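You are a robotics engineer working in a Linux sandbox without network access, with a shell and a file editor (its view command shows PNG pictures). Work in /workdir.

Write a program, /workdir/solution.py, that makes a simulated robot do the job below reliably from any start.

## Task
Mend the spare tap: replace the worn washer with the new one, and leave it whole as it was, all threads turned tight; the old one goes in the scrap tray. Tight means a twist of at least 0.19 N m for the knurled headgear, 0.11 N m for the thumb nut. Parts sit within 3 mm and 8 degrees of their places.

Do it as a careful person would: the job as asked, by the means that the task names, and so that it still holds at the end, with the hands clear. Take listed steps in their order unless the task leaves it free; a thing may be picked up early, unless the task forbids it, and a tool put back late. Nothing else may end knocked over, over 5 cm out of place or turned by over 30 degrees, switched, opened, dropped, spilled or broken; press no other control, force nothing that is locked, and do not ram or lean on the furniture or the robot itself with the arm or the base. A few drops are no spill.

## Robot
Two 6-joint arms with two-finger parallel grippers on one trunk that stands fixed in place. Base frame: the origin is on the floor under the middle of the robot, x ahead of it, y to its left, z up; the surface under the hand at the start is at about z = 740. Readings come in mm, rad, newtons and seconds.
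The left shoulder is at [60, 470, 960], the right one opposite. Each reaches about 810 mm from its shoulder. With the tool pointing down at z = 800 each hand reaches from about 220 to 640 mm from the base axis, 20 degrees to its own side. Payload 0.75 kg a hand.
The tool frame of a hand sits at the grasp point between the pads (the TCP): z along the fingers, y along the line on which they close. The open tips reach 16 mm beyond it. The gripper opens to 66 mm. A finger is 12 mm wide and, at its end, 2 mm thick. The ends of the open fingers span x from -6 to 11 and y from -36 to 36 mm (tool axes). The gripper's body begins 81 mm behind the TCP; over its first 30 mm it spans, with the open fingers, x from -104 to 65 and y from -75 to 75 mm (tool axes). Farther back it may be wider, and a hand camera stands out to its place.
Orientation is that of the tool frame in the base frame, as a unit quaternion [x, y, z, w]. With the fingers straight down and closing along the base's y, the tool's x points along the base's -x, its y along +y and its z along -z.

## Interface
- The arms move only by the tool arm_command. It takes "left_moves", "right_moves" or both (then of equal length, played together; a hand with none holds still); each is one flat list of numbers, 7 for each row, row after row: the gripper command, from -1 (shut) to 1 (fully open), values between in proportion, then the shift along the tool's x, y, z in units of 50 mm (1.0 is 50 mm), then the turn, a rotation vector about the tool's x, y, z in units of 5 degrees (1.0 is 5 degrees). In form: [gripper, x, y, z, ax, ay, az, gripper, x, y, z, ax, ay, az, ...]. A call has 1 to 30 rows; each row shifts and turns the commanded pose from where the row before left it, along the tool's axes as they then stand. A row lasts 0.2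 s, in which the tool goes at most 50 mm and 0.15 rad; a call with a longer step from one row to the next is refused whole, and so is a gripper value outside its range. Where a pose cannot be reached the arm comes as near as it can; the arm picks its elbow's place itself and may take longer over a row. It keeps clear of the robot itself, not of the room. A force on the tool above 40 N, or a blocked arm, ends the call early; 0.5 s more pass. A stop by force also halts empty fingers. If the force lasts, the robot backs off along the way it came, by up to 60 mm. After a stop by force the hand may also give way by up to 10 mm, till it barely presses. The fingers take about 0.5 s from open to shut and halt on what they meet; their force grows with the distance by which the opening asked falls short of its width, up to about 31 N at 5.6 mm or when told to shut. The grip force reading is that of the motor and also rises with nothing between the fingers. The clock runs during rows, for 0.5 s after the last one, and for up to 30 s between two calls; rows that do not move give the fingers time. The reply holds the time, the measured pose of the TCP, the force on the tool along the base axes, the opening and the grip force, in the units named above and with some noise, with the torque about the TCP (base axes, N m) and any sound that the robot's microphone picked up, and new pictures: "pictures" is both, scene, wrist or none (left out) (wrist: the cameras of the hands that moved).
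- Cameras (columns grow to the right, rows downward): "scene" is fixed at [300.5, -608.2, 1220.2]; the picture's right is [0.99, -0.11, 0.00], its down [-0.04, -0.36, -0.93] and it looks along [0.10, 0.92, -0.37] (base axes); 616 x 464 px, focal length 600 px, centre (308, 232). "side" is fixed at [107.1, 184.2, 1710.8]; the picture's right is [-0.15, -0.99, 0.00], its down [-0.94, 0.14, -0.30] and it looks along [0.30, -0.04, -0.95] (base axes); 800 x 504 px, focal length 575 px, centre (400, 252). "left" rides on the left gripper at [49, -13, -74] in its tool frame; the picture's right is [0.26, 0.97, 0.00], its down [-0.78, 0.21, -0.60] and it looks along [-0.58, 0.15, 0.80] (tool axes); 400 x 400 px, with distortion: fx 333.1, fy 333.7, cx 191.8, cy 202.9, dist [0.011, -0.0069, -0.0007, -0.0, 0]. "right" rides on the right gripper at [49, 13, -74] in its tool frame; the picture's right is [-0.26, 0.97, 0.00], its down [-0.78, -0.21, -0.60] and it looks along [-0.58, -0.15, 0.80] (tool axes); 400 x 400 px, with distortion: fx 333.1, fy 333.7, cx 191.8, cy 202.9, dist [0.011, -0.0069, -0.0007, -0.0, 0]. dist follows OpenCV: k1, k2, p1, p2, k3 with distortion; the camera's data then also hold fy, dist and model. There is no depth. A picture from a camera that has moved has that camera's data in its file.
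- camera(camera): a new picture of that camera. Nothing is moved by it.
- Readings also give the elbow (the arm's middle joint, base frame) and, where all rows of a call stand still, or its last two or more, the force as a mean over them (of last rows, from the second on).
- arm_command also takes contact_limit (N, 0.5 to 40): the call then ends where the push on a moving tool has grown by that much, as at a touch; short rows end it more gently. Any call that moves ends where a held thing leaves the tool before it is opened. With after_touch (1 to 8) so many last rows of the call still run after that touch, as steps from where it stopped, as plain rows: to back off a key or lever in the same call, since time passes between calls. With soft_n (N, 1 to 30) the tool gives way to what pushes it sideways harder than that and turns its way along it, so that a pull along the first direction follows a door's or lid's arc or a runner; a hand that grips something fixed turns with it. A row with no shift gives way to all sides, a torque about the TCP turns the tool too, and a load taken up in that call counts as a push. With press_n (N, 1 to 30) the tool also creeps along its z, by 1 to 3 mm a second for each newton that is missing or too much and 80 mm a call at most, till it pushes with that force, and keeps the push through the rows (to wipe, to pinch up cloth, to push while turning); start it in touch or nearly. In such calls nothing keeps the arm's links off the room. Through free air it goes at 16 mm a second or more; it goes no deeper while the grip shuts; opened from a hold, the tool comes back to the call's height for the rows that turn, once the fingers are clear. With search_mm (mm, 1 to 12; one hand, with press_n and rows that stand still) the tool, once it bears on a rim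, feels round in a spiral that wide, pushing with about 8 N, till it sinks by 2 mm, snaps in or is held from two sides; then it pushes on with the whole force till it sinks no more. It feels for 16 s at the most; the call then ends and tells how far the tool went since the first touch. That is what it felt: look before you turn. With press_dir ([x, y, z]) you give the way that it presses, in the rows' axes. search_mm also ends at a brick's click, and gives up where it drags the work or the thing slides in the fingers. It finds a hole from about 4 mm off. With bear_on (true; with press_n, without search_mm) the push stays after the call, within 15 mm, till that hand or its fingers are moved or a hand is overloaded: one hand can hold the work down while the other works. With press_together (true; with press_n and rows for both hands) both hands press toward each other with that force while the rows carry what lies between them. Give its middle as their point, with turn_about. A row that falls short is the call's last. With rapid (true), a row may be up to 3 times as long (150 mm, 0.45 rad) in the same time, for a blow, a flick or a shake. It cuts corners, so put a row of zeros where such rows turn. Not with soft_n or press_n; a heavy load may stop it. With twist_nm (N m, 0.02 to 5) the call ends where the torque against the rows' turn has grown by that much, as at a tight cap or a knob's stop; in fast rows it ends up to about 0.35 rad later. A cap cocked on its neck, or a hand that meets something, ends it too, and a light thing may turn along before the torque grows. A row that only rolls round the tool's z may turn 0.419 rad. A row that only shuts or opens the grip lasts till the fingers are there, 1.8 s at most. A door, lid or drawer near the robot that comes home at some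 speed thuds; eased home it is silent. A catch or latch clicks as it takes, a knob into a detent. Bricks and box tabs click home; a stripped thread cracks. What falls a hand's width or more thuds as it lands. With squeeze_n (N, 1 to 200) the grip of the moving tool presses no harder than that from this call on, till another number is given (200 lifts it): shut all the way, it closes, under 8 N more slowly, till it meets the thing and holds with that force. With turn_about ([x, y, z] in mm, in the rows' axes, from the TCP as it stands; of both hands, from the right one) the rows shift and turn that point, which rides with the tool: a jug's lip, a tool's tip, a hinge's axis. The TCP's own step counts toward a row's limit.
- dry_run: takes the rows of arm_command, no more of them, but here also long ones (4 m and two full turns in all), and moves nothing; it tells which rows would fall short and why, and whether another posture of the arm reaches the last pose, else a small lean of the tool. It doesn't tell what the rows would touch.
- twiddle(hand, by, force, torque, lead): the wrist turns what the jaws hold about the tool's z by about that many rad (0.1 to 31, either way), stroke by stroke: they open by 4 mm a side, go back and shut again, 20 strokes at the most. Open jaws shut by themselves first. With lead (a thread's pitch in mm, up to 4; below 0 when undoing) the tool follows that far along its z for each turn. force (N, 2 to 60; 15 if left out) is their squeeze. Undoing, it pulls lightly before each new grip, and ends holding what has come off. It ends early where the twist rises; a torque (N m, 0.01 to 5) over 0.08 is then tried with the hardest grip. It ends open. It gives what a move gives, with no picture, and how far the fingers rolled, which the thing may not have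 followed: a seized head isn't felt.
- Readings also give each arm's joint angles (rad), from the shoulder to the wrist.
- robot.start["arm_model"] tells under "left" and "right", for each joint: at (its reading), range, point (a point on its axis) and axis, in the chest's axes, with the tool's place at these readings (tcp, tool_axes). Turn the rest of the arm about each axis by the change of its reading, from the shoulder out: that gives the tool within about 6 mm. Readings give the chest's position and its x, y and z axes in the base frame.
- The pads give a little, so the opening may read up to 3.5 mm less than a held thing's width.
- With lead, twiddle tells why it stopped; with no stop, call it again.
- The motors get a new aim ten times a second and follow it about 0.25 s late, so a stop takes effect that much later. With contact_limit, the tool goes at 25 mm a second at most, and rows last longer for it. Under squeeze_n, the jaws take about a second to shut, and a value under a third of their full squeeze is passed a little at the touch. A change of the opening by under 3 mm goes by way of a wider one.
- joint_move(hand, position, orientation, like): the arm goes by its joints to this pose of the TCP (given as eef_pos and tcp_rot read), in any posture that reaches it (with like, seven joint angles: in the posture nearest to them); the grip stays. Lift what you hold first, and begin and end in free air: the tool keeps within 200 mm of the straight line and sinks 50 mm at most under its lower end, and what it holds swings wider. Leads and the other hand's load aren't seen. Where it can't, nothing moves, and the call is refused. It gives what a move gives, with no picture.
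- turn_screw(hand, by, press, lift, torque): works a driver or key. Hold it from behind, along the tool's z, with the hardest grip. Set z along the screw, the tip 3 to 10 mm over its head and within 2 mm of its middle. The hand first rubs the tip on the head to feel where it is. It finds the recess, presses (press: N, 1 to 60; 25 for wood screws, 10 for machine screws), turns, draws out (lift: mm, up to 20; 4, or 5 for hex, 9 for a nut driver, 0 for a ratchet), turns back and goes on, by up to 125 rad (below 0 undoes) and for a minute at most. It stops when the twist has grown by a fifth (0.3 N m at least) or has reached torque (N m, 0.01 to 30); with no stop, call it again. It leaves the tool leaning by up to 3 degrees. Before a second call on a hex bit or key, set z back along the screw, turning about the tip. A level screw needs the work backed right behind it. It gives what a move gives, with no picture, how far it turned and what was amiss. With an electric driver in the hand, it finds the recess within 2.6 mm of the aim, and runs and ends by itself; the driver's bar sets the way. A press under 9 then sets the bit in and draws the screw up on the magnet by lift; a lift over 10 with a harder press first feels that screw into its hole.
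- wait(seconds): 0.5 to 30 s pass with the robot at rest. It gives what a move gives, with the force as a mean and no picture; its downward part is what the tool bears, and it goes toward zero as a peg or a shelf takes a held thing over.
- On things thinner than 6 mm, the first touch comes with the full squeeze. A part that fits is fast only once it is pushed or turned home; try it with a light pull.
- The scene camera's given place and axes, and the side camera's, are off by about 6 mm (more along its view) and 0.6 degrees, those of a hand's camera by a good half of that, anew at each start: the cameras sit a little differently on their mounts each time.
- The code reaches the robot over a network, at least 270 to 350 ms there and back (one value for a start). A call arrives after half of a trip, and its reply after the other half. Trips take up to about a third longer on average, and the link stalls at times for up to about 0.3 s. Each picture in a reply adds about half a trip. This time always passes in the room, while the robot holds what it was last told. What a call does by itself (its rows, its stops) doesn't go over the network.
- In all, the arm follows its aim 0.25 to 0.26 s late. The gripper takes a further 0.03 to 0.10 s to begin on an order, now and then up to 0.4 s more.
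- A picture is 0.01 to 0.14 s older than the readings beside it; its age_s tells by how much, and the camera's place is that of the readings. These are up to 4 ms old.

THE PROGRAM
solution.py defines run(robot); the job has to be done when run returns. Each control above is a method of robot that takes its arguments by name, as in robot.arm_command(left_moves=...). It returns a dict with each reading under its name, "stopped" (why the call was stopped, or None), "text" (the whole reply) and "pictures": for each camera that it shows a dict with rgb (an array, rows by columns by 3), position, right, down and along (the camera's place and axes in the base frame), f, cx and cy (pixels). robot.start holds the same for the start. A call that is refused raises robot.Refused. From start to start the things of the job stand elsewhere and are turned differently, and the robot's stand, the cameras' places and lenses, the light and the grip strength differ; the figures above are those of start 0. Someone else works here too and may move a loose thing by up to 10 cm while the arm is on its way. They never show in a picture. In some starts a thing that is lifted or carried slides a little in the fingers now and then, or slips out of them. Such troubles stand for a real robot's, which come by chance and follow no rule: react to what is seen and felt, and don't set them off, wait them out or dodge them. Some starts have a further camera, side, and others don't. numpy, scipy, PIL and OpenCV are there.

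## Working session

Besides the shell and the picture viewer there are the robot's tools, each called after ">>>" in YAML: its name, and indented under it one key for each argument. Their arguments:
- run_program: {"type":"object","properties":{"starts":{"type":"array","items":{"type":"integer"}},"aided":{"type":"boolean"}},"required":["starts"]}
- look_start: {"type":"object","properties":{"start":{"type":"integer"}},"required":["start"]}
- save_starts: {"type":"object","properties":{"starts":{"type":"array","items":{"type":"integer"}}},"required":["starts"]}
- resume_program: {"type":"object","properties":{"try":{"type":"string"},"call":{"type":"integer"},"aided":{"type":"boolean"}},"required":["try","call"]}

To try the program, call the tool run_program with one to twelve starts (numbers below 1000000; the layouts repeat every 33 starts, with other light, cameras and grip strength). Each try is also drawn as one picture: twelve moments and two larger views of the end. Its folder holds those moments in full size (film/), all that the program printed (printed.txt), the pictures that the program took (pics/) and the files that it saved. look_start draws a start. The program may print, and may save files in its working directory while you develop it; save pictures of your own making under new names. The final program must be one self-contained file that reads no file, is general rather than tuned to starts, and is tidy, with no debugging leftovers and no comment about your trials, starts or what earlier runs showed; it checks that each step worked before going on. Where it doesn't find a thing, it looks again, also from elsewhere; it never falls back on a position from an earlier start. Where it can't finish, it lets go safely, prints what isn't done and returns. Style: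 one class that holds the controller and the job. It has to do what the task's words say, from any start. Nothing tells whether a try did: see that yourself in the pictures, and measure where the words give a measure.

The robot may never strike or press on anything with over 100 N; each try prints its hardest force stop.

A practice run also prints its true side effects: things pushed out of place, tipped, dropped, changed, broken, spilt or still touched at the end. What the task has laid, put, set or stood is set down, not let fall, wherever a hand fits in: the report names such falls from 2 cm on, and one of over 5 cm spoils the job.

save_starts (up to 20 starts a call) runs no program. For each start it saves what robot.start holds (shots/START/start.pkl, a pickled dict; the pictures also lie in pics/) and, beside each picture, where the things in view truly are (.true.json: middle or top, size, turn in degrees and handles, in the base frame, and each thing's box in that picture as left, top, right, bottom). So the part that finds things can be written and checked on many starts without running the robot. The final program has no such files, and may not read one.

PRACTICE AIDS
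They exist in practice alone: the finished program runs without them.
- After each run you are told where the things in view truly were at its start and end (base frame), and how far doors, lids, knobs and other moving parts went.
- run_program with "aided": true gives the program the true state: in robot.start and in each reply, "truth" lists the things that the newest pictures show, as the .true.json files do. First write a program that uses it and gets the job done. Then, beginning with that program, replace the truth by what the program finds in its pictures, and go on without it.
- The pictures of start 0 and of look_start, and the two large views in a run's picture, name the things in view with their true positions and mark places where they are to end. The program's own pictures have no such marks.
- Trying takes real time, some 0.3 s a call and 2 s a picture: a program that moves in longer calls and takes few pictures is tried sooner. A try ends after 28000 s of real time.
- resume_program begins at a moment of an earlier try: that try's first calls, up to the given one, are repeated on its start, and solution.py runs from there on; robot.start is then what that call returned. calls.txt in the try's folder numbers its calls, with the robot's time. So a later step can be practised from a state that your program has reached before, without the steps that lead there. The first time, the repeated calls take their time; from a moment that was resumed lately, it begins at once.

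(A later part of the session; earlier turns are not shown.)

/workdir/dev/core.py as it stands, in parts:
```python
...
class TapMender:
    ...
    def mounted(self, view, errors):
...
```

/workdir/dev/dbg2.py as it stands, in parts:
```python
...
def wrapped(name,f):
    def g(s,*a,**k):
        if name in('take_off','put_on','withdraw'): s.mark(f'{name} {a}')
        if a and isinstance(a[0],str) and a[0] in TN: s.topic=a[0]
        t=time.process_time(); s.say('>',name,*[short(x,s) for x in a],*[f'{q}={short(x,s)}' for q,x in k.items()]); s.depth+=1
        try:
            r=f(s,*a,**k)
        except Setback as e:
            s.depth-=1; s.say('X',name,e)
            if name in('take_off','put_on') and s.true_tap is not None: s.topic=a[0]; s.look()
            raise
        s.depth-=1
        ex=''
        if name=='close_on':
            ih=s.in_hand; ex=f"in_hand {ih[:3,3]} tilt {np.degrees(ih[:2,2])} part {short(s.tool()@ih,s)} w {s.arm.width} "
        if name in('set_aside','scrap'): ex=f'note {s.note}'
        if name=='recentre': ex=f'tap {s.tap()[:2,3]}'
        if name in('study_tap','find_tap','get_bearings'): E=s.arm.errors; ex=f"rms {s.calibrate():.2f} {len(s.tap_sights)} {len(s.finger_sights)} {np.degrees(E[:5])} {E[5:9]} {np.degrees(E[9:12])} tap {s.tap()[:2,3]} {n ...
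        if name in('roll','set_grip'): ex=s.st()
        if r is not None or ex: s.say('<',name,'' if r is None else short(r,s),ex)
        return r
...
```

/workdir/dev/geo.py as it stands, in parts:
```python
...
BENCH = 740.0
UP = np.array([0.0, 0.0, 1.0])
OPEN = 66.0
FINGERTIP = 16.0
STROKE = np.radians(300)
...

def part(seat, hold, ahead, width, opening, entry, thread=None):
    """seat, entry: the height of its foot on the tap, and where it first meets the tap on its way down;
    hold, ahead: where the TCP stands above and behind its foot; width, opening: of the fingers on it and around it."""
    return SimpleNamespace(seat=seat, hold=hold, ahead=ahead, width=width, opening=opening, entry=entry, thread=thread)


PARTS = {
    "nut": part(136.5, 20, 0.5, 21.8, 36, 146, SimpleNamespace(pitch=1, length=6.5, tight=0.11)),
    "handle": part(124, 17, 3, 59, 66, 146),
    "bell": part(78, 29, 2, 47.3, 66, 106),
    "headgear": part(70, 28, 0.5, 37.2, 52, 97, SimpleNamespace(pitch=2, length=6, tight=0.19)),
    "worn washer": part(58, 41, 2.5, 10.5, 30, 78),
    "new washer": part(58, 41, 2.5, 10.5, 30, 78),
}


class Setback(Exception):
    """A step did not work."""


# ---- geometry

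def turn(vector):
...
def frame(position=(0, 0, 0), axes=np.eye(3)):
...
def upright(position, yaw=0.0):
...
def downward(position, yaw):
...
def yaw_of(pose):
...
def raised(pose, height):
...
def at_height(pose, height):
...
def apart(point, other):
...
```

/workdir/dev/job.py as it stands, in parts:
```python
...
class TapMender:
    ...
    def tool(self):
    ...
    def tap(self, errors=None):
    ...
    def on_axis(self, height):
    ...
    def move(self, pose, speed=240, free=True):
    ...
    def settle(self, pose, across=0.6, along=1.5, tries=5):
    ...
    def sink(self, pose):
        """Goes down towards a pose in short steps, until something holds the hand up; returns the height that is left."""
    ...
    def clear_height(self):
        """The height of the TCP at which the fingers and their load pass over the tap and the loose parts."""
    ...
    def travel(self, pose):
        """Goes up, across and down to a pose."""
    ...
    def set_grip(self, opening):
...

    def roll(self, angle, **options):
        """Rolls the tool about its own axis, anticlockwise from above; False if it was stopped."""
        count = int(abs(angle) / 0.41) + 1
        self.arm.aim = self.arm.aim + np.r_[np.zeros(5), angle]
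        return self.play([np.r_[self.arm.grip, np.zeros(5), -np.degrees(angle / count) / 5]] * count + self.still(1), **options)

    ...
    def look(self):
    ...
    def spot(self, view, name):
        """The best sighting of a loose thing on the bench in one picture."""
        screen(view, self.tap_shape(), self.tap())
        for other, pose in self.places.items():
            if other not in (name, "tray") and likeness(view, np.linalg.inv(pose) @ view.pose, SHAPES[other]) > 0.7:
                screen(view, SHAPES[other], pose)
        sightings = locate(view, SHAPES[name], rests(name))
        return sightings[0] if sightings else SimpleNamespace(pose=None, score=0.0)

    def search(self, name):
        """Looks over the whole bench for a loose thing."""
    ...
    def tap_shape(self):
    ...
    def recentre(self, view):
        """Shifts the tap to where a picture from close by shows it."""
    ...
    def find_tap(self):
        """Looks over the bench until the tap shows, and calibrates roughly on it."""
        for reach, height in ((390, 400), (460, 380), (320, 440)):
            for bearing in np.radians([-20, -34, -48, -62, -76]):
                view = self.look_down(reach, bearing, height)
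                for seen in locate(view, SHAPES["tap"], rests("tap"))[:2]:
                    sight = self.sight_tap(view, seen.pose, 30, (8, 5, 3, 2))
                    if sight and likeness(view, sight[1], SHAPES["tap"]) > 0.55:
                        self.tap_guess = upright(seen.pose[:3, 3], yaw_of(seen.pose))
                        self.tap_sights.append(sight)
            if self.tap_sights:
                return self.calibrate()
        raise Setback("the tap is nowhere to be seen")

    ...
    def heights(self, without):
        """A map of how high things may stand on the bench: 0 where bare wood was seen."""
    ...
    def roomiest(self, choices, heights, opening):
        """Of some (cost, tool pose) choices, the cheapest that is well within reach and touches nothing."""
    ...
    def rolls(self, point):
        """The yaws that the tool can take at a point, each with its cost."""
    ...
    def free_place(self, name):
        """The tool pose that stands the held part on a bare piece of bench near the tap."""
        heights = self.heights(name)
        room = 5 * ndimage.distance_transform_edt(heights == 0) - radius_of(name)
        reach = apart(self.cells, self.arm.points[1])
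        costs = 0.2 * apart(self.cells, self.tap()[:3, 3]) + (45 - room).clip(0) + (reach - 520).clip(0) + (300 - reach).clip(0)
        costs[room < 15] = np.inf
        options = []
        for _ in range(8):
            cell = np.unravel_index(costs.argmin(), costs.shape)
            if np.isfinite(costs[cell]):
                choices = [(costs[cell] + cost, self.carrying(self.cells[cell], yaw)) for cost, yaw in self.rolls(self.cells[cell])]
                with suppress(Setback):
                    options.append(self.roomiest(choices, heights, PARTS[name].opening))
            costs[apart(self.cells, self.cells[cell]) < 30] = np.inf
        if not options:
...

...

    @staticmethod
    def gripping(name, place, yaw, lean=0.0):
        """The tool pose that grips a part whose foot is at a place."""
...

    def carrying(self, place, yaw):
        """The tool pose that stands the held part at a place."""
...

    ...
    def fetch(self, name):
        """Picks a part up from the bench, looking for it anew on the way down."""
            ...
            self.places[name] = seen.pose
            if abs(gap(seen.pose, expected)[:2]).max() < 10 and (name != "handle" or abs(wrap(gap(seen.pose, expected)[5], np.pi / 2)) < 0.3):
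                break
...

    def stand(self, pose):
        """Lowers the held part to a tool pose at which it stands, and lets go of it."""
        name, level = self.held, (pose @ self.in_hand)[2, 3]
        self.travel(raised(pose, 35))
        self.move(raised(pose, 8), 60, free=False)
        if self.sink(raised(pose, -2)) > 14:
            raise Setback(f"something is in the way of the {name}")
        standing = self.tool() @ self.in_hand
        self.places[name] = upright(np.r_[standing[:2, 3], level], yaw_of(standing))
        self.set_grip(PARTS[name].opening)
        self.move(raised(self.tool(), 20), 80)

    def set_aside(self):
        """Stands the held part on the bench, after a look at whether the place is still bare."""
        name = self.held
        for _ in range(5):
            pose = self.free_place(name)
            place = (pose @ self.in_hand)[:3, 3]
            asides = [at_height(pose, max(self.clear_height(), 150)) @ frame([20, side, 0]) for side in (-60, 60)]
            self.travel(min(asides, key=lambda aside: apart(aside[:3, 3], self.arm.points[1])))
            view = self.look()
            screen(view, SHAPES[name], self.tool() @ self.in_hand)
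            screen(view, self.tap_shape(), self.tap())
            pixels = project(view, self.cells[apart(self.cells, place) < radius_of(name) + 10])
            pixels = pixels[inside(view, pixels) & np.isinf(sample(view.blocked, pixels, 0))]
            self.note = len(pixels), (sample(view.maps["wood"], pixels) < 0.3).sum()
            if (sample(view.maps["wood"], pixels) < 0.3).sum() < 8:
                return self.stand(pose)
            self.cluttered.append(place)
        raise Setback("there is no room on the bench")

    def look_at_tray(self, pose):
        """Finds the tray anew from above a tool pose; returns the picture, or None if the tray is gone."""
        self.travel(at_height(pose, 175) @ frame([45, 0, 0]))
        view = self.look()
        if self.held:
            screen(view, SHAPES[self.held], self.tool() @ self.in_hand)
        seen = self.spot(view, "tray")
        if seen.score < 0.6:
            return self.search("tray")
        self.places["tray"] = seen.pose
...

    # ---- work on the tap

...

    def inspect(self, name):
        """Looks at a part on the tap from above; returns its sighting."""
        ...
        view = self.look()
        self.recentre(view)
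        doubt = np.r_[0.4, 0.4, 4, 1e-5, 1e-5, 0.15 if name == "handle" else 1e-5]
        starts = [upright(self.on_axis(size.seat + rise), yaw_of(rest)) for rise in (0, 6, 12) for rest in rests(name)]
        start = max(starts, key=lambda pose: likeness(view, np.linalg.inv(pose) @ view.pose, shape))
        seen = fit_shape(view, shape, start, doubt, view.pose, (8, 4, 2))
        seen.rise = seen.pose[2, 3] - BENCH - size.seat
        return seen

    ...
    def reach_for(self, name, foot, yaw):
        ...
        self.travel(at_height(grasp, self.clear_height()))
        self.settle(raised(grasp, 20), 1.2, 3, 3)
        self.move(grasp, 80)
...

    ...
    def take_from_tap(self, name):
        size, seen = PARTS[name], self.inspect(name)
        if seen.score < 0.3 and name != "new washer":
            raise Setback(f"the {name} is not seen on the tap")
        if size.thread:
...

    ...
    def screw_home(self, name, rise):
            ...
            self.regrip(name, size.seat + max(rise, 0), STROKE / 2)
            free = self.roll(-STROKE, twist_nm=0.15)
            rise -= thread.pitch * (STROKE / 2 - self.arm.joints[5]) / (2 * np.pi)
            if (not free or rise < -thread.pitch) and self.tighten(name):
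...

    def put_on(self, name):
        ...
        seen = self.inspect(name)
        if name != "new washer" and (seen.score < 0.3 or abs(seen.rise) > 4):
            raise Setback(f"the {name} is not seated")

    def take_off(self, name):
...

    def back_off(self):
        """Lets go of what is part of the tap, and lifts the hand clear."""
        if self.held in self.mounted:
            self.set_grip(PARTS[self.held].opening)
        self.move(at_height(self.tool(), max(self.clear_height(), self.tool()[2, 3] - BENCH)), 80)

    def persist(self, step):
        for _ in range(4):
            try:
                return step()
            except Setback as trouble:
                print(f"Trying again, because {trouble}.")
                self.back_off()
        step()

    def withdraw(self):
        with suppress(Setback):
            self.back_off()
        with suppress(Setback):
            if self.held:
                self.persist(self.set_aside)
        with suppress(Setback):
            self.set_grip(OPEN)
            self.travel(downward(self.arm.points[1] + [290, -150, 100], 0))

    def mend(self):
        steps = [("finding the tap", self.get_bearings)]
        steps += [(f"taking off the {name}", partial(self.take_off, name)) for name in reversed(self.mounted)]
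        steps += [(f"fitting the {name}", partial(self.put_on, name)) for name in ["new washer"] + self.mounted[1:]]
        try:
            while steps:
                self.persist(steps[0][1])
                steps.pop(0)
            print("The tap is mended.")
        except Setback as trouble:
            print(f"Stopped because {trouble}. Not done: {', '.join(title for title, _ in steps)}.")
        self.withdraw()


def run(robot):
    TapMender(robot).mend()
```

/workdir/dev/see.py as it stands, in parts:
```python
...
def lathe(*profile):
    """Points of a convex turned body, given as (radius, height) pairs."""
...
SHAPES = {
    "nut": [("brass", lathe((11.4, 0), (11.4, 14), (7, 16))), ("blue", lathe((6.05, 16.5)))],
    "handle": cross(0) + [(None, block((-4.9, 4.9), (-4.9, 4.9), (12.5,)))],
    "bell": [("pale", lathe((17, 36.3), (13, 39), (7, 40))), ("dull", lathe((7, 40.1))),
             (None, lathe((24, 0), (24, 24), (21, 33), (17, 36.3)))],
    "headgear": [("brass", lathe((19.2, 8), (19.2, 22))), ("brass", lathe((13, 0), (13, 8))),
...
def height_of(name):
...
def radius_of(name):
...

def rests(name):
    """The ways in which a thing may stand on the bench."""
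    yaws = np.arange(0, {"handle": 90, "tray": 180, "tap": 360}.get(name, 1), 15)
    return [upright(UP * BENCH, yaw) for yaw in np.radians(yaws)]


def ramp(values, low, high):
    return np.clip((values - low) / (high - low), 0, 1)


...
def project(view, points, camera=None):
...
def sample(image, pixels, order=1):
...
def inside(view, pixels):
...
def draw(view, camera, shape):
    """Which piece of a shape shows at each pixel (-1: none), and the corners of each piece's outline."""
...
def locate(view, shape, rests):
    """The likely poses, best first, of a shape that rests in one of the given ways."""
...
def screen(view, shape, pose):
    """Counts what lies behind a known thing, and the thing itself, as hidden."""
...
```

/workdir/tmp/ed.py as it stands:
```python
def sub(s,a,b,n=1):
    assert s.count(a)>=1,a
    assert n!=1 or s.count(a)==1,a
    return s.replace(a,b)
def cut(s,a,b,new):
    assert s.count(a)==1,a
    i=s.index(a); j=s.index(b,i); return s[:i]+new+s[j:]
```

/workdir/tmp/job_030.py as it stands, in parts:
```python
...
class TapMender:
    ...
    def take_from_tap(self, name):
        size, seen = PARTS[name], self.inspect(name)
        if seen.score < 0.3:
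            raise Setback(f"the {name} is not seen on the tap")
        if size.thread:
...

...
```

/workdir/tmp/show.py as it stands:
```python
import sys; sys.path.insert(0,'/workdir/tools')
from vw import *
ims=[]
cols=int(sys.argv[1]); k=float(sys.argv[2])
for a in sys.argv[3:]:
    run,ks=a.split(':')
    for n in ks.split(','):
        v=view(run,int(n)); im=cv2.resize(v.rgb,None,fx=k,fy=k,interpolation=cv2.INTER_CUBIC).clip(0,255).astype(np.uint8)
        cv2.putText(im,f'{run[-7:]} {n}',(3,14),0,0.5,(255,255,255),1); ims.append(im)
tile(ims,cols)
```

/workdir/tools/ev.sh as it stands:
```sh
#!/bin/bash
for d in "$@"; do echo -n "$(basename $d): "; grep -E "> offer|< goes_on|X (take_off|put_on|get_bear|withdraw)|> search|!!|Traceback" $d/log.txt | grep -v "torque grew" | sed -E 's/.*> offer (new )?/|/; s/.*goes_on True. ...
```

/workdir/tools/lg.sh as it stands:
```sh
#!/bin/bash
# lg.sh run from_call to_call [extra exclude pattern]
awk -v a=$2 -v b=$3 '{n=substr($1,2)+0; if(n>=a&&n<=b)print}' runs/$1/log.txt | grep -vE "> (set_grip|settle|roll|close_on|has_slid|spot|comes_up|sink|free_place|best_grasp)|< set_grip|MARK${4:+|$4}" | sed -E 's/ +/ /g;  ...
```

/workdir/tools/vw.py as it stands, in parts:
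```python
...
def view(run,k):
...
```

```bash
cd /workdir; tools/lg.sh 031_start7 468 519 "recentre|> inspect|> draw|> back" | cut -c1-130; python tmp/show.py 3 1.0 031_start7:61,62,63
```

```text
468 trim [-0.09 0.96 -0.27] <[-0.28 -0.89 164.93] y97> j2.61 F[0.2 0. 0.7] Mz 0.03 w 22.1
469 trim [-0.59 0.44 -1.23] <[0.23 -0.48 162.4] y97> j2.61 F[0.3 0.1 2.2] Mz 0.03 w 22.1
470 trim [-0.66 0.6 -4.64] <[0.33 -0.67 162.31] y97> j2.61 F[-0.9 3.3 3.8] Mz -0.04 w 22.1
471 trim [-0.51 0.44 -4.67] <[0.24 -0.56 162.33] y97> j2.61 F[-5.5 6.7 1.4] Mz 0.03 w 22.1
472 trim [-0.56 0.46 -4.59] <[0.35 -0.64 162.25] y97> j2.61 F[-3.7 4. 4.] Mz 0.08 w 22.1
473 trim [-0.61 0.49 -4.61] <[0.46 -0.72 162.27] y97> j2.61 F[-0.6 2.1 5.9] Mz 0.03 w 22.1
473 < sink 4.61 
474 < roll True <[0.73 -0.51 161.08] y158> j-2.61 F[-2.4 2.7 1.8] Mz 0.12 w 22.1
475 trim [0.05 -0.08 7.2] <[0.64 -0.42 161.38] y158> j-2.61 F[5.5 -9.1 -1.9] Mz 0.04 w 22.1
476 trim [0.03 -0.13 9.12] <[0.63 -0.33 161.46] y158> j-2.61 F[6.7 -9.1 -5.6] Mz 0.0 w 22.1
477 trim [0.13 -0.23 11.02] <[0.53 -0.23 161.56] y158> j-2.61 F[1.3 -3.8 -12.2] Mz 0.06 w 22.1
478 < comes_up False 
478 < goes_on True 
478 > screw_home nut 5.70
478 > regrip nut 142.20 2.62
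480 < roll True <[1.32 -1.64 162.6] y97> j2.61 F[-1.2 2.1 0.1] Mz -0.14 w 36.0
481 trim [-0.5 0.4 -1.69] <[0.57 -0.11 163.89] y97> j2.61 F[-4.5 4.8 -1.5] Mz 0.09 w 36.0
482 move [-0.68 1.51 2.22] <[0.62 -1.01 159.98] y97> j2.61 F[2.5 -2.2 -1.1] Mz 0.01 w 36.0
483 trim [-1.06 0.55 1.94] <[0.97 -0.11 160.26] y97> j2.61 F[2.6 -4.1 -0.9] Mz -0.04 w 36.0
484 < close_on in_hand [0.01 0. 18.14] tilt [-0.33 0.11] part <[-0. -0. 142.2] y97 l[0. 0.]> w 22.1 
485 < roll True <[-0.16 0.2 159.65] y157> j-2.62 F[-1.1 1.2 -0.5] Mz 0.13 w 22.1
485 > regrip nut 141.37 2.62
487 < roll True <[0.13 0.1 159.93] y97> j2.61 F[3. -4.2 -0.5] Mz -0.13 w 36.0
488 < close_on in_hand [-0.19 0.22 18.55] tilt [-0.15 -0.05] part <[0. 0. 141.37] y97 l[-0. 0.]> w 22.1 
489 < roll True <[0.52 -0.2 159.32] y158> j-2.61 F[1. -1.9 -0.1] Mz 0.14 w 22.1
489 > regrip nut 140.53 2.62
491 < roll True <[0.54 0.71 160.06] y97> j2.61 F[1.8 -2.5 -1.] Mz -0.07 w 36.0
492 < close_on in_hand [0.5 0.39 19.63] tilt [-0.4 0.02] part <[-0. 0. 140.53] y97 l[0. -0.]> w 22.1 
493 < roll True <[-0.45 -0.1 159.55] y158> j-2.61 F[1.7 -3.4 -0.1] Mz 0.16 w 22.1
493 > regrip nut 139.70 2.62
495 < roll True <[0.37 -1.1 161.81] y97> j2.61 F[1.6 -1.2 0.] Mz -0.12 w 36.0
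496 trim [0.31 -0.67 0.06] <[-0.32 1.03 159.64] y97> j2.61 F[-0.7 1.4 -0.3] Mz 0.12 w 36.0
497 < close_on in_hand [1.3 0.23 20.12] tilt [-0.83 0.23] part <[0. -0. 139.7] y97 l[-0. -0.]> w 22.1 
498 < roll True <[-1.18 0.22 159.25] y157> j-2.62 F[-2.6 1.2 0.2] Mz 0.05 w 22.1
498 > regrip nut 138.87 2.62
500 < roll True <[0.28 -0.99 160.16] y97> j2.61 F[2.6 -2.7 -0.8] Mz -0.09 w 36.0
501 trim [0.34 -0.29 0.19] <[-0.37 0.62 158.68] y97> j2.61 F[0. 0.6 -0.8] Mz -0.03 w 36.0
502 < close_on in_hand [1.04 0.18 19.79] tilt [-0.98 0.05] part <[-0. -0. 138.87] y97 l[-0. 0.]> w 22.1 
503 < roll True <[-0.87 -0.18 158.27] y157> j-2.62 F[-2.1 1.3 0.] Mz 0.17 w 22.1
503 > regrip nut 138.03 2.62
505 < roll True <[0.2 -1.18 158.6] y97> j2.60 F[0.7 -2. -0.3] Mz -0.12 w 36.0
506 trim [0.98 0.08 -0.75] <[-0.97 0.24 158.78] y96> j2.60 F[-1.4 0.7 -0.4] Mz 0.08 w 36.0
507 < close_on in_hand [0.33 0.25 20.81] tilt [-0.91 0.17] part <[0. 0. 138.03] y96 l[-0. 0.]> w 21.8 
508 < roll True <[-0.08 -0.27 158.56] y157> j-2.63 F[-1.9 3. -0.7] Mz 0.11 w 21.8
508 > regrip nut 137.20 2.62
510 < roll True <[1.01 -1.08 159.52] y96> j2.60 F[3.4 -4.4 0.1] Mz -0.1 w 36.0
511 trim [0.41 0.66 -0.29] <[-0.38 -0.35 157.48] y96> j2.60 F[2.6 -2.9 -0.5] Mz 0.0 w 36.0
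512 < close_on in_hand [0.45 -0.03 20.18] tilt [-1.17 0.39] part <[0. 0. 137.2] y96 l[-0. 0.]> w 21.8 
513 !! arm_command {'stopped': 'stopped in row 11 (left hand): the held thing left the tool; the commanded pose is now the measure
513 X roll the nut slipped from the fingers
513 X screw_home the nut slipped from the fingers
513 X put_on the nut slipped from the fingers
514 look 58 nut [0. 0.] z137.0 y153.0 t0
515 move [0.28 0.37 3.34] <[9.26 11.73 177.66] y-123> j-1.25 F[2.5 -4.3 -0.1] Mz 0.01 w 0.0
515 > put_on nut
515 > take_off nut
515 > take_from_tap nut
516 move [0.92 0.83 1.39] <[-2.62 11.03 179.61] y-82> j-0.52 F[4.2 -4.6 0.5] Mz -0.06 w 0.0
517 look 59 nut [0. 0.] z137.0 y153.0 t0
517 < inspect {pose=<[0. 0. 136.5] y-0 l[0. 0.]> score=0.00 rise=0.00} 
517 X take_from_tap the nut is not seen on the tap
517 X take_off the nut is not seen on the tap
518 look 60 nut [0. 0.] z137.0 y153.0 t0
518 X put_on the nut is not seen on the tap
519 look 61 nut [0. 0.] z137.0 y153.0 t0
```

View /workdir/tmp/a.png

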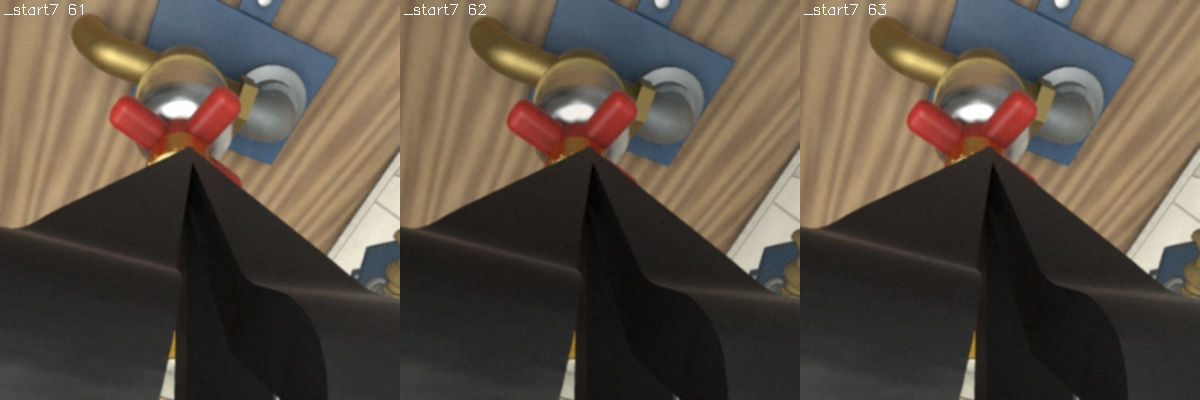

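```bash
cd /workdir; tools/ev.sh runs/036_start14; for s in 0 1 5 6 11 12 13 15 16 17 7; do echo -n "$s: "; grep -A8 "> inspect .*washer" runs/031_start$s/log.txt | grep -oE "look [0-9]+|score=[0-9.]+ rise=[-0-9.]+" | tr '\n' ' '; echo; done; grep -n "look" runs/031_start0/log.txt | sed -n 22,42p | cut -c1-120
```

```text
036_start14: |handle f f T |handle T |handle T |handle T |handle T |handle T |handle T |handle T |handle T |handle T |handle T |handle T in hand 8.1: 7.7 t0 8.1 t0 7.6 t0 10.9 t4 calls 619 looks 90 clock 1261.2
0: look 25 score=0.73 rise=0.94 look 32 score=0.31 rise=11.94 
1: look 25 score=0.73 rise=-0.15 look 32 score=0.32 rise=10.55 
5: look 25 score=0.74 rise=1.42 look 32 score=0.00 rise=12.00 
6: look 25 score=0.73 rise=0.47 look 32 score=0.00 rise=12.00 
11: look 25 score=0.74 rise=-0.59 look 32 score=0.00 rise=12.00 
12: look 25 score=0.74 rise=-0.34 look 32 score=0.32 rise=11.97 
13: look 31 score=0.75 rise=-0.23 look 38 score=0.32 rise=9.61 
15: look 25 score=0.73 rise=13.46 look 32 score=0.00 rise=12.00 
16: look 25 score=0.73 rise=0.36 look 32 score=0.36 rise=10.30 
17: look 25 score=0.73 rise=1.28 look 34 score=0.00 rise=12.00 
7: look 25 score=0.72 rise=-0.33 look 32 score=0.00 rise=12.00 
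313:[134 320s]        · look 22 bell [-41.4 268.7] z162.0 y-73.0 t1
333:[145 346s]          · look 23 headgear [0. 0.] z70.0 y-90.0 t0
422:[182 437s]        · look 24 headgear [-108.2  223.9] z125.0 y-167.0 t2
442:[193 463s]          · look 25 worn washer [0. 0.] z58.0 y-89.0 t0
466:[204 485s]        > look_at_tray <[ 60.15 164.55  45.05] y-26 l[-0.2  -0.03]>
469:[207 491s]          · look 26 worn washer [ 18.2 184.7] z136.0 y-69.0 t1
472:[207 491s]        < look_at_tray view26 
487:[218 513s]        · look 27 worn washer [ 57.9 165. ] z4.0 y-69.0 t0
498:[222 520s]        · look 28 new washer [-116.2   48. ] z0.0 y-176.0 t0
507:[227 529s]        · look 29 new washer [-116.2   48. ] z0.0 y-176.0 t0
514:[230 533s]        · look 30 new washer [-115.2   49. ] z0.0 y-176.0 t1
520:[235 544s]        · look 31 new washer [0. 1.] z93.0 y-169.0 t0
549:[255 583s]        · look 32 new washer [ 1. -1.] z58.0 y-169.0 t0
562:[259 593s]        · look 33 headgear [-113.1  163. ] z0.0 y-167.0 t0
571:[264 602s]        · look 34 headgear [-113.1  163. ] z0.0 y-167.0 t0
577:[266 604s]        · look 35 headgear [-112.2  162. ] z0.0 y-166.0 t0
582:[270 616s]        · look 36 headgear [-0. -1.] z108.0 y-89.0 t1
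693:[326 737s]        · look 37 headgear [0. 0.] z70.0 y-83.0 t0
706:[330 747s]        · look 38 bell [-51.4 208.9] z0.0 y-72.0 t0
715:[335 756s]        · look 39 bell [-51.4 208.9] z0.0 y-72.0 t0
724:[340 764s]        · look 40 bell [-51.4 208.9] z0.0 y-72.0 t0
```

```bash
cd /workdir; python tmp/show.py 3 1.3 031_start0:25,32,31 031_start5:32,31 031_start15:25
```

```text
(no output)
```

View /workdir/tmp/a.png

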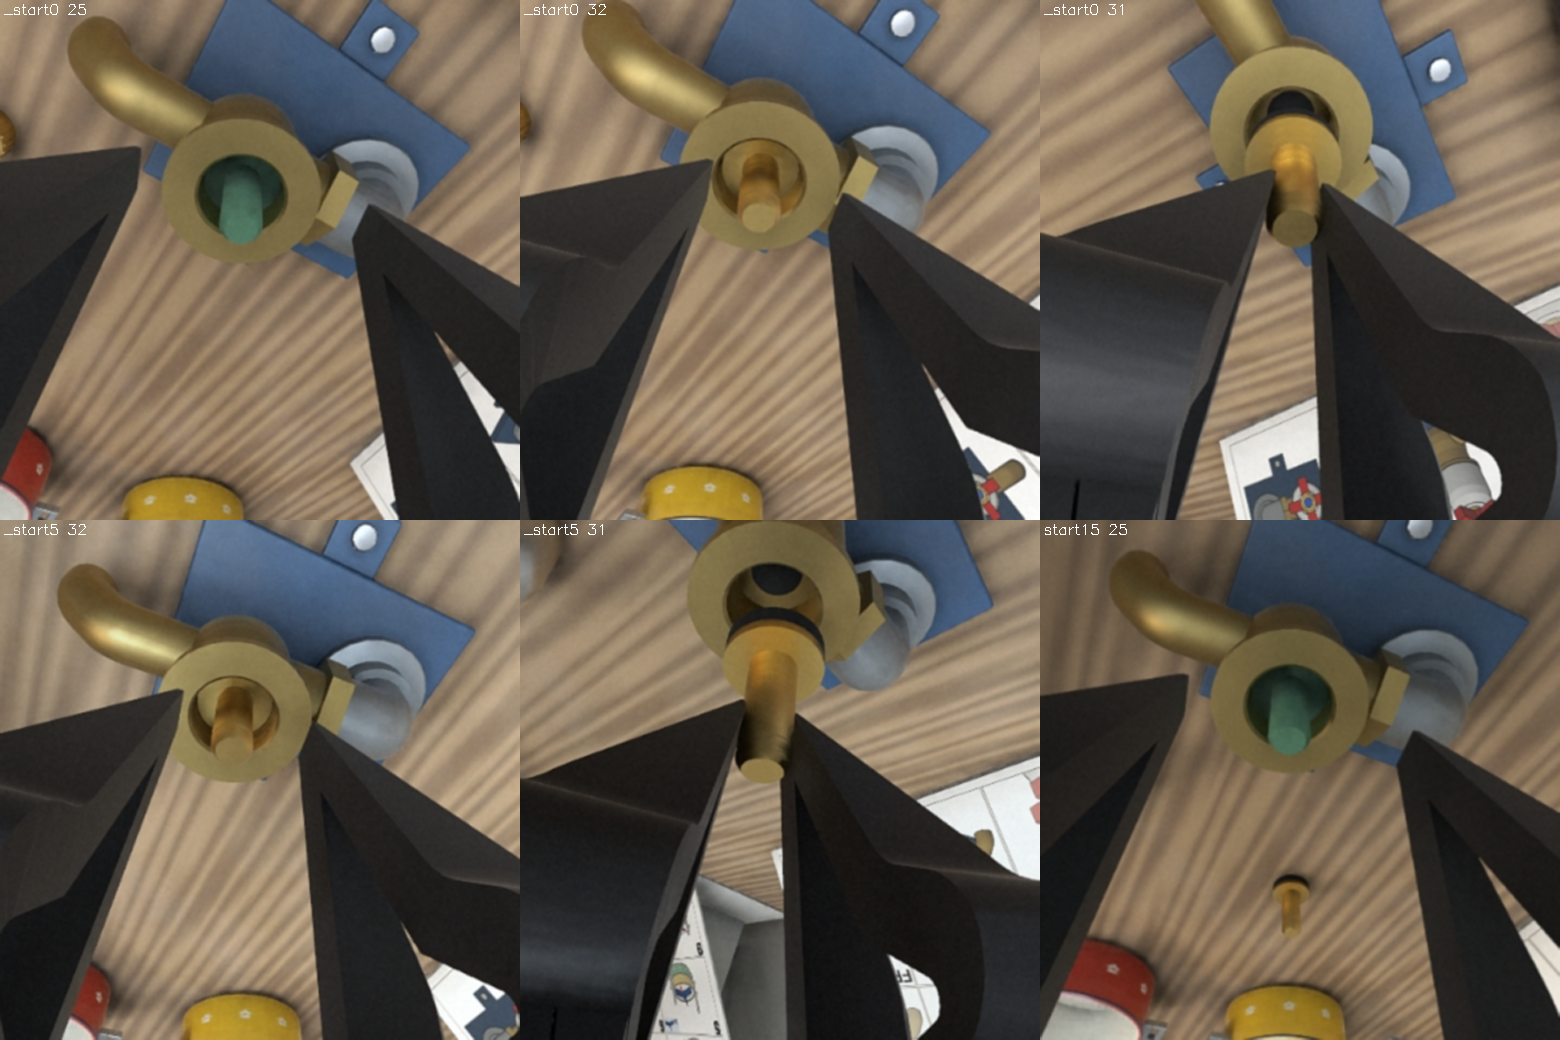

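```bash
cd /workdir; cat > tmp/t.py <<'E'
import sys; sys.path.insert(0,'/workdir/tools')
from vw import *
from see import *
import re
for s in (0,1,5,6,7,11,12,13,15,16,17):
    run=f'031_start{s}'; txt=open(f'runs/{run}/log.txt').read(); out=[]
    ks=[int(k) for k in re.findall(r'> inspect \w+ washer\n(?:.*\n){1,4}?.*look (\d+)',txt)]
    for k,c in zip(ks+[ks[1]-1],('green','brass','brass')):
        v=view(run,k); px=project(v,v.tap[:3,3]+UP*58+lathe((3,0)))
        out.append((k,round(float(sample(v.maps[c],px).mean()),2),round(float(sample(v.maps['dark'],px).mean()),2)))
    print(s,out)
E
python tmp/t.py
```

```text
0 [(25, 1.0, 1.0), (32, 1.0, 0.0), (31, 0.54, 0.39)]
1 [(25, 1.0, 1.0), (32, 1.0, 0.0), (31, 0.77, 0.14)]
5 [(25, 1.0, 1.0), (32, 1.0, 0.0), (31, 0.14, 0.63)]
6 [(25, 1.0, 1.0), (32, 1.0, 0.0), (31, 0.46, 0.46)]
7 [(25, 1.0, 1.0), (32, 1.0, 0.0), (31, 0.26, 0.65)]
11 [(25, 1.0, 1.0), (32, 1.0, 0.0), (31, 0.42, 0.5)]
12 [(25, 1.0, 1.0), (32, 1.0, 0.0), (31, 0.0, 1.0)]
13 [(31, 1.0, 1.0), (38, 1.0, 0.0), (37, 0.0, 0.99)]
15 [(25, 1.0, 1.0), (32, 1.0, 0.0), (31, 0.17, 0.66)]
16 [(25, 1.0, 1.0), (32, 1.0, 0.0), (31, 0.0, 0.99)]
17 [(25, 1.0, 1.0), (34, 1.0, 0.0), (33, 1.0, 0.0)]
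```

```bash
cd /workdir; python - <<'E'
import sys; sys.path.insert(0,'tmp')
from ed import *
s=open('dev/geo.py').read()
s=cut(s,'def part(','class Setback','''def part(seat, hold, ahead, width, opening, entry, thread=None):
    """seat, entry: the height of its foot on the tap, and where it first meets the tap on its way down;
    hold, ahead: where the TCP stands above and behind its foot; width, opening: of the fingers on it and around it."""
    return SimpleNamespace(seat=seat, hold=hold, ahead=ahead, width=width, opening=opening, entry=entry, thread=thread)


def threaded(pitch, length, tight, lowest):
    """tight: the twist that is asked for, in N m; lowest: the TCP's height at which the turning fingers clear the tap."""
    return SimpleNamespace(pitch=pitch, length=length, tight=tight, lowest=lowest)


PARTS = {
    "nut": part(136.5, 17, 1.5, 21.8, 36, 146, threaded(1, 6.5, 0.11, 155.5)),
    "handle": part(124, 8, 3, 59, 66, 146),
    "bell": part(78, 20, 2, 47.3, 66, 106),
    "headgear": part(70, 22, 1.5, 37.2, 52, 97, threaded(2, 6, 0.19, 98)),
    "worn washer": part(58, 40, 2.5, 10.5, 30, 78),
    "new washer": part(58, 40, 2.5, 10.5, 30, 78),
}


''')
open('tmp/geo_new.py','w').write(s)
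E
grep -n "ahead" -r /workdir/dev/job.py; grep -h "close_on in_hand" runs/031_start0/log.txt | awk '{$1="";$2="";print}' | cut -c1-110 | sed -n '1,3p;10,16p'
```

```text
431:        return downward(place + UP * (size.hold - 10), yaw) @ frame(axes=turn([0, -lean, 0])) @ frame([-size.ahead, 0, -10])
```

```bash
cd /workdir; python - <<'E'
import sys; sys.path.insert(0,'tmp')
from ed import *
s=open('tmp/geo_new.py').read()
s=sub(s,'17, 1.5, 21.8','17, 0.5, 21.8'); s=sub(s,'22, 1.5, 37.2','22, 0.5, 37.2')
open('dev/geo.py','w').write(s)

s=open('dev/see.py').read()
s=cut(s,'def rests(name):','def ramp','''def rests(name):
    """The ways in which a thing may stand: a list of poses, turned about the vertical, for each level."""
    yaws = np.radians(np.arange(0, {"handle": 90, "tray": 180, "tap": 360}.get(name, 1), 15))
    levels = [BENCH] + [BENCH + height_of("nut")] * (name == "handle")
    return [[upright(UP * level, yaw) for yaw in yaws] for level in levels]


''')
open('dev/see.py','w').write(s)

s=open('dev/job.py').read()
s=sub(s,'''        sightings = locate(view, SHAPES[name], rests(name))
        return sightings[0] if sightings else SimpleNamespace(pose=None, score=0.0)
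''','''        sightings = [seen for poses in rests(name) for seen in locate(view, SHAPES[name], poses)]
        return max(sightings + [SimpleNamespace(pose=None, score=0.0)], key=lambda seen: seen.score)
''')
s=sub(s,'locate(view, SHAPES["tap"], rests("tap"))','locate(view, SHAPES["tap"], rests("tap")[0])')
s=sub(s,'for rest in rests(name)]','for rest in rests(name)[0]]')
s=sub(s,'''    def roll(self, angle, **options):
        """Rolls the tool about its own axis, anticlockwise from above; False if it was stopped."""
        count = int(abs(angle) / 0.41) + 1
''','''    def roll(self, angle, step=0.41, **options):
        """Rolls the tool about its own axis, anticlockwise from above; False if it was stopped."""
        count = int(abs(angle) / step) + 1
''')
s=sub(s,'''            free = self.roll(-STROKE, twist_nm=0.15)
''','''            free = self.roll(-STROKE, 0.41 if rise > 1.5 * thread.pitch else 0.12, twist_nm=0.15)
''')
s=cut(s,'''    @staticmethod
    def gripping''','    def carrying','''    def gripping(self, name, place, yaw, lean=0.0):
        """The tool pose that grips a part whose foot is at a place, as deep as the fingertips have room."""
        size = PARTS[name]
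        lowest = size.thread.lowest if size.thread and name in self.mounted else FINGERTIP + 1
        pads = np.r_[place[:2], max(place[2] + size.hold, BENCH + lowest) - 10]
        return downward(pads, yaw) @ frame(axes=turn([0, -lean, 0])) @ frame([-size.ahead, 0, -10])

''')
s=sub(s,"room = 5 * ndimage.distance_transform_edt(heights == 0) - radius_of(name)",'room = 5 * ndimage.distance_transform_edt(heights == 0) - radius_of("handle")')
s=sub(s,"costs[room < 15] = np.inf","costs[room < 10] = np.inf")
s=sub(s,"(45 - room).clip(0)","(35 - room).clip(0)")
s=sub(s,"self.settle(raised(grasp, 20), 1.2, 3, 3)","self.settle(raised(grasp, 25), 1.2, 3, 3)")

s=cut(s,"    def stand(self, pose):","    # ---- work on the tap",'''    def stand(self, pose):
        """Lowers the held part to a tool pose at which it stands, and lets go of it."""
        name, level = self.held, (pose @ self.in_hand)[2, 3]
        self.travel(raised(pose, 35))
        self.move(raised(pose, 9), 60, free=False)
        if self.sink(raised(pose, -2)) > 14:
            raise Setback(f"something is in the way of the {name}")
        standing = self.tool() @ self.in_hand
        self.places[name] = upright(np.r_[standing[:2, 3], level], yaw_of(standing))
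        self.set_grip(PARTS[name].opening)
        self.move(raised(self.tool(), 25), 80)

    def look_past(self, pose):
        """A picture, past the held part, of the place where a tool pose would stand it."""
        asides = [at_height(pose, max(self.clear_height(), 150)) @ frame([20, side, 0]) for side in (-60, 60)]
        self.travel(min(asides, key=lambda aside: apart(aside[:3, 3], self.arm.points[1])))
        view = self.look()
        screen(view, SHAPES[self.held], self.tool() @ self.in_hand)
        screen(view, self.tap_shape(), self.tap())
        return view

    def stand_on_bench(self):
        for _ in range(5):
            pose = self.free_place(self.held)
            view, place = self.look_past(pose), (pose @ self.in_hand)[:3, 3]
            pixels = project(view, self.cells[apart(self.cells, place) < radius_of(self.held) + 10])
            pixels = pixels[inside(view, pixels) & np.isinf(sample(view.blocked, pixels, 0))]
            if (sample(view.maps["wood"], pixels) < 0.3).sum() < 8:
                return self.stand(pose)
            self.cluttered.append(place)
        raise Setback("there is no room on the bench")

    def stand_on(self, base, level):
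        """Stands the held part on the middle of a loose thing, after a look at whether that is still there."""
        for _ in range(5):
            if base not in self.places:
                self.search(base)
            expected = self.places[base][:3, 3]
            choices = [(cost, self.carrying(expected + UP * level, yaw)) for cost, yaw in self.rolls(expected)]
            pose = self.roomiest(choices, self.heights(base), PARTS[self.held].opening)[1]
            seen = self.spot(self.look_past(pose), base)
            if seen.score < 0.6:
                del self.places[base]
                continue
            self.places[base] = seen.pose
            if apart(seen.pose[:3, 3], expected) < 12:
                return self.stand(frame(seen.pose[:3, 3] - expected) @ pose)
        raise Setback(f"the {base} is not where it was seen")

    def set_aside(self):
        """The flat handle goes on top of the nut, where the fingers can reach down past it."""
        if self.held == "handle":
            self.stand_on("nut", height_of("nut"))
        else:
            self.stand_on_bench()

    def scrap(self):
        """Stands the worn washer in the scrap tray and sees that it is there."""
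        self.stand_on("tray", 4)
        self.travel(at_height(self.tool(), 175) @ frame([25, 0, 0]))
        view = self.look()
        tray = draw(view, np.linalg.inv(self.places["tray"]) @ view.pose, SHAPES["tray"])[0] >= 0
        if view.maps["green"][tray].sum() < 100:
            del self.places["worn washer"]
            raise Setback("the worn washer is not in the tray")

''')
s=sub(s,'''        self.recentre(view)
        doubt = np.r_[0.4, 0.4, 4''','''        self.recentre(view)
        if "washer" in name:
            seat = self.on_axis(size.seat)
            hole = project(view, seat + lathe((3, 0)))
            return SimpleNamespace(pose=upright(seat), score=sample(view.maps[shape[0][0]], hole).mean(), rise=0)
        doubt = np.r_[0.4, 0.4, 4''')
s=sub(s,'''        if seen.score < 0.3 and name != "new washer":
            raise''','''        if seen.score < 0.3:
            raise''')
s=sub(s,'''        if name != "new washer" and (seen.score < 0.3 or abs(seen.rise) > 4):''','''        if seen.score < 0.3 or abs(seen.rise) > 4:''')
s=cut(s,"    def back_off(self):","def run(robot)",'''    def back_off(self):
        """Lets go of what is part of the tap, and lifts the hand clear."""
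        if self.held in self.mounted or self.arm.width < 5:
            self.set_grip(PARTS[self.held].opening if self.held else 50)
        self.move(at_height(self.tool(), max(self.clear_height(), self.tool()[2, 3] - BENCH)), 80)

    def recover(self, name):
        """Gets the hand clear after a setback, and looks whether a part that has left the fingers is on the tap."""
        self.back_off()
        if name and not self.held:
            self.mounted = [other for other in self.mounted if other != name] + [name]
            if self.inspect(name).score < 0.3:
                self.mounted.remove(name)

    def persist(self, step, name=None):
        for attempt in range(6):
            try:
                if attempt:
                    self.recover(name)
                return step(name) if name else step()
            except Setback as trouble:
                print(f"Setback: {trouble}.")
        raise Setback("a step keeps failing")

    def withdraw(self):
        with suppress(Setback):
            self.back_off()
        with suppress(Setback):
            if self.held:
                self.persist(self.stand_on_bench)
        with suppress(Setback):
            self.set_grip(OPEN)
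            self.travel(downward(self.arm.points[1] + [290, -150, 100], 0))

    def mend(self):
        steps = [("finding the tap", self.get_bearings, None)]
        steps += [(f"taking off the {name}", self.take_off, name) for name in reversed(self.mounted)]
        steps += [(f"fitting the {name}", self.put_on, name) for name in ["new washer"] + self.mounted[1:]]
        try:
            while steps:
                self.persist(*steps[0][1:])
                steps.pop(0)
            print("The tap is mended.")
        except Setback as trouble:
            print(f"Stopped because {trouble}. Not done: {', '.join(step[0] for step in steps)}.")
        self.withdraw()


''')
open('dev/job.py','w').write(s)
s=open('dev/dbg2.py').read()
s=sub(s,"        if name in('set_aside','scrap'): ex=f'note {s.note}'\n","")
open('dev/dbg2.py','w').write(s)
E
sed -n '/def take_off/,/# ---- the job/p' dev/job.py
printf "import sys; sys.path.insert(0,'/workdir/dev')\nfrom dbg2 import run\n" > solution.py; cd dev; python -c "import dbg2"
```

```text
    def take_off(self, name):
        if name in self.mounted:
            self.take_from_tap(name)
        elif not self.held:
            self.fetch(name)
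        if name == "worn washer":
            self.scrap()
        else:
            self.set_aside()

    # ---- the job
```

```bash
cd /workdir; python - <<'E'
import sys; sys.path.insert(0,'tmp')
from ed import *
s=open('dev/job.py').read()
s=cut(s,"    def take_off(self, name):","    # ---- the job",'''    def take_off(self, name):
        if name in self.mounted:
            self.take_from_tap(name)
        if name == "worn washer":
            if not self.held:
                self.fetch(name)
            self.scrap()
        elif self.held:
            self.set_aside()
        else:
            self.search(name)

''')
s=sub(s,"if name and not self.held:","if name and not self.held and name not in self.places:")
s=sub(s,"max(self.clear_height(), 150)) @ frame([20, side, 0]) for side in (-60, 60)]","max(self.clear_height(), 170)) @ frame([45, side, 0]) for side in (-80, 50)]")
s=sub(s,"abs(gap(seen.pose, expected)[:2]).max() < 10","abs(gap(seen.pose, expected)[:3]).max() < 10")
open('dev/job.py','w').write(s)
E
```

```text
(no output)
```

>>> run_program:
  starts: [14,13,7,18]
  aided: true

```text
start 14: the program ran to its end; ended at 1080 s after 497 calls; force stops 0; side effects: none; picture: runs/037_start14/film.png
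truly, at the start (base frame, mm): new washer middle [316.0, 21.0, 759.0], turned -55.0 degrees; bell cover middle [436.0, 100.0, 838.0], turned -90.0 degrees; cross handle middle [436.0, 100.0, 870.0], turned -90.0 degrees; thumb nut middle [436.0, 100.0, 885.0], turned -90.0 degrees; scrap top [491.0, 265.0, 744.0], turned -88.0 degrees; scrap tray middle [491.0, 265.0, 753.0], turned -88.0 degrees; red tin middle [391.0, -235.0, 763.0], turned 0.0 degrees; tap leaflet middle [716.0, 110.0, 873.0], turned -80.0 degrees
truly, at the end (base frame, mm): new washer middle [437.0, 99.0, 817.0], turned -39.0 degrees; bell cover middle [437.0, 99.0, 838.0], turned -96.0 degrees; cross handle middle [436.0, 100.0, 870.0], turned -104.0 degrees; thumb nut middle [436.0, 100.0, 885.0], turned 67.0 degrees; scrap top [492.0, 265.0, 744.0], turned -88.0 degrees; scrap tray middle [492.0, 265.0, 753.0], turned -88.0 degrees; long spoon middle [334.0, -451.0, 757.0], turned -90.0 degrees; spoon rest middle [334.0, -448.0, 748.0], turned -90.0 degrees; rice rack middle [431.0, -375.0, 755.0], turned -90.0 degrees; red tin middle [391.0, -235.0, 763.0], turned 0.0 degrees; divider middle [441.0, -541.0, 755.0], turned -30.0 degrees
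The tap is mended.
calls 497 looks 55 clock 1080.1

start 13: the program ran to its end; ended at 413 s after 184 calls; force stops 0; side effects: none; picture: runs/037_start13/film.png
truly, at the start (base frame, mm): new washer middle [325.0, 65.0, 759.0], turned -42.0 degrees; bell cover middle [436.0, 100.0, 838.0], turned -90.0 degrees; cross handle middle [436.0, 100.0, 870.0], turned -90.0 degrees; thumb nut middle [436.0, 100.0, 885.0], turned -90.0 degrees; scrap top [491.0, 265.0, 744.0], turned -88.0 degrees; red tin middle [391.0, -235.0, 763.0], turned 0.0 degrees; yellow tin middle [571.0, -235.0, 763.0], turned 0.0 degrees; rice rack middle [431.0, -375.0, 755.0], turned -90.0 degrees; scrap tray middle [491.0, 265.0, 753.0], turned -88.0 degrees
truly, at the end (base frame, mm): new washer middle [325.0, 65.0, 759.0], turned -42.0 degrees; bell cover middle [436.0, 100.0, 838.0], turned -90.0 degrees; cross handle middle [356.0, 288.0, 746.0], turned -37.0 degrees; knurled headgear middle [436.0, 100.0, 848.0], turned -90.0 degrees; thumb nut middle [346.0, 175.0, 748.0], turned -122.0 degrees; scrap top [491.0, 265.0, 744.0], turned -88.0 degrees; scrap tray middle [491.0, 265.0, 753.0], turned -88.0 degrees; long spoon middle [334.0, -451.0, 757.0], turned -90.0 degrees; spoon rest middle [334.0, -448.0, 748.0], turned -90.0 degrees; rice rack middle [431.0, -375.0, 755.0], turned -90.0 degrees; red tin middle [391.0, -235.0, 763.0], turned 0.0 degrees; divider middle [441.0, -541.0, 755.0], turned -30.0 degrees
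Setback: something is in the way of the handle.
Setback: something is in the way of the handle.
Setback: something is in the way of the handle.
Setback: something is in the way of the handle.
Setback: something is in the way of the handle.
Setback: something is in the way of the handle.
Stopped because a step keeps failing. Not done: taking off the handle, taking off the bell, taking off the headgear, taking off the worn washer, fitting the new washer, fitting the headgear, fitting the bell, fitting the handle, fitting the nut.
Setback: the handle slipped from the fingers.
    ~~~~~~~~~~~~^^^^^^^^^^^^^^^^^^^^^
  File "/workdir/dev/job.py", line 763, in persist
    return step(name) if name else step()
                                   ~~~~^^
  File "/workdir/dev/dbg2.py", line 79, in g
    r=f(s,*a,**k)
  File "/workdir/dev/job.py", line 519, in stand_on_bench
    pose = self.free_place(self.held)
  File "/workdir/dev/dbg2.py", line 79, in g
    r=f(s,*a,**k)
  File "/workdir/dev/job.py", line 419, in free_place
    options.append(self.roomiest(choices, heights, PARTS[name].opening))
                                                   ~~~~~^^^^^^
KeyError: None

calls 184 looks 31 clock 412.9

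start 7: the program ran to its end; ended at 1130 s after 515 calls; force stops 0; side effects: none; picture: runs/037_start7/film.png
truly, at the start (base frame, mm): new washer middle [242.0, -41.0, 759.0], turned -148.0 degrees; bell cover middle [336.0, 100.0, 838.0], turned -90.0 degrees; cross handle middle [336.0, 100.0, 870.0], turned -90.0 degrees; thumb nut middle [336.0, 100.0, 885.0], turned -90.0 degrees; scrap top [391.0, 265.0, 744.0], turned -88.0 degrees; scrap tray middle [391.0, 265.0, 753.0], turned -88.0 degrees; red tin middle [291.0, -235.0, 763.0], turned 0.0 degrees; tap leaflet middle [622.0, 75.0, 873.0], turned -82.0 degrees; yellow tin middle [471.0, -235.0, 763.0], turned 0.0 degrees
truly, at the end (base frame, mm): new washer middle [336.0, 100.0, 817.0], turned 154.0 degrees; bell cover middle [337.0, 99.0, 838.0], turned -90.0 degrees; cross handle middle [336.0, 100.0, 870.0], turned -92.0 degrees; thumb nut middle [336.0, 100.0, 885.0], turned 43.0 degrees; worn washer middle [390.0, 267.0, 763.0], turned -68.0 degrees; scrap top [391.0, 266.0, 744.0], turned -88.0 degrees; scrap tray middle [391.0, 266.0, 753.0], turned -88.0 degrees; long spoon middle [234.0, -451.0, 757.0], turned -90.0 degrees; spoon rest middle [234.0, -448.0, 748.0], turned -90.0 degrees; rice rack middle [331.0, -375.0, 755.0], turned -90.0 degrees; divider middle [341.0, -541.0, 755.0], turned -30.0 degrees; red tin middle [291.0, -235.0, 763.0], turned 0.0 degrees; tiffin frame middle [446.0, -450.0, 820.0], turned -90.0 degrees; tap leaflet middle [622.0, 75.0, 873.0], turned -82.0 degrees; yellow tin middle [471.0, -235.0, 763.0], turned 0.0 degrees
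The tap is mended.
calls 515 looks 55 clock 1129.7

start 18: the program ran to its end; ended at 1150 s after 519 calls; force stops 0; side effects: none; picture: runs/037_start18/film.png
truly, at the start (base frame, mm): new washer middle [368.0, -89.0, 759.0], turned -51.0 degrees; bell cover middle [336.0, 100.0, 838.0], turned -90.0 degrees; cross handle middle [336.0, 100.0, 870.0], turned -90.0 degrees; thumb nut middle [336.0, 100.0, 885.0], turned -90.0 degrees; scrap top [391.0, 265.0, 744.0], turned -88.0 degrees; scrap tray middle [391.0, 265.0, 753.0], turned -88.0 degrees; red tin middle [291.0, -235.0, 763.0], turned 0.0 degrees; tap leaflet middle [619.0, 122.0, 873.0], turned -87.0 degrees; yellow tin middle [471.0, -235.0, 763.0], turned 0.0 degrees; rice rack middle [331.0, -375.0, 755.0], turned -90.0 degrees
truly, at the end (base frame, mm): new washer middle [336.0, 100.0, 817.0], turned -42.0 degrees; bell cover middle [337.0, 100.0, 838.0], turned 3.0 degrees; cross handle middle [336.0, 100.0, 870.0], turned -93.0 degrees; thumb nut middle [336.0, 100.0, 885.0], turned 153.0 degrees; worn washer middle [391.0, 265.0, 763.0], turned -69.0 degrees; scrap top [393.0, 263.0, 744.0], turned -88.0 degrees; scrap tray middle [393.0, 263.0, 753.0], turned -88.0 degrees; long spoon middle [234.0, -451.0, 757.0], turned -90.0 degrees; spoon rest middle [234.0, -448.0, 748.0], turned -90.0 degrees; rice rack middle [331.0, -375.0, 755.0], turned -90.0 degrees; divider middle [341.0, -541.0, 755.0], turned -30.0 degrees; red tin middle [291.0, -235.0, 763.0], turned 0.0 degrees; tiffin frame middle [446.0, -450.0, 820.0], turned -90.0 degrees; tap leaflet middle [619.0, 122.0, 873.0], turned -87.0 degrees; yellow tin middle [471.0, -235.0, 763.0],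 turned 0.0 degrees
The tap is mended.
calls 519 looks 55 clock 1149.6
```

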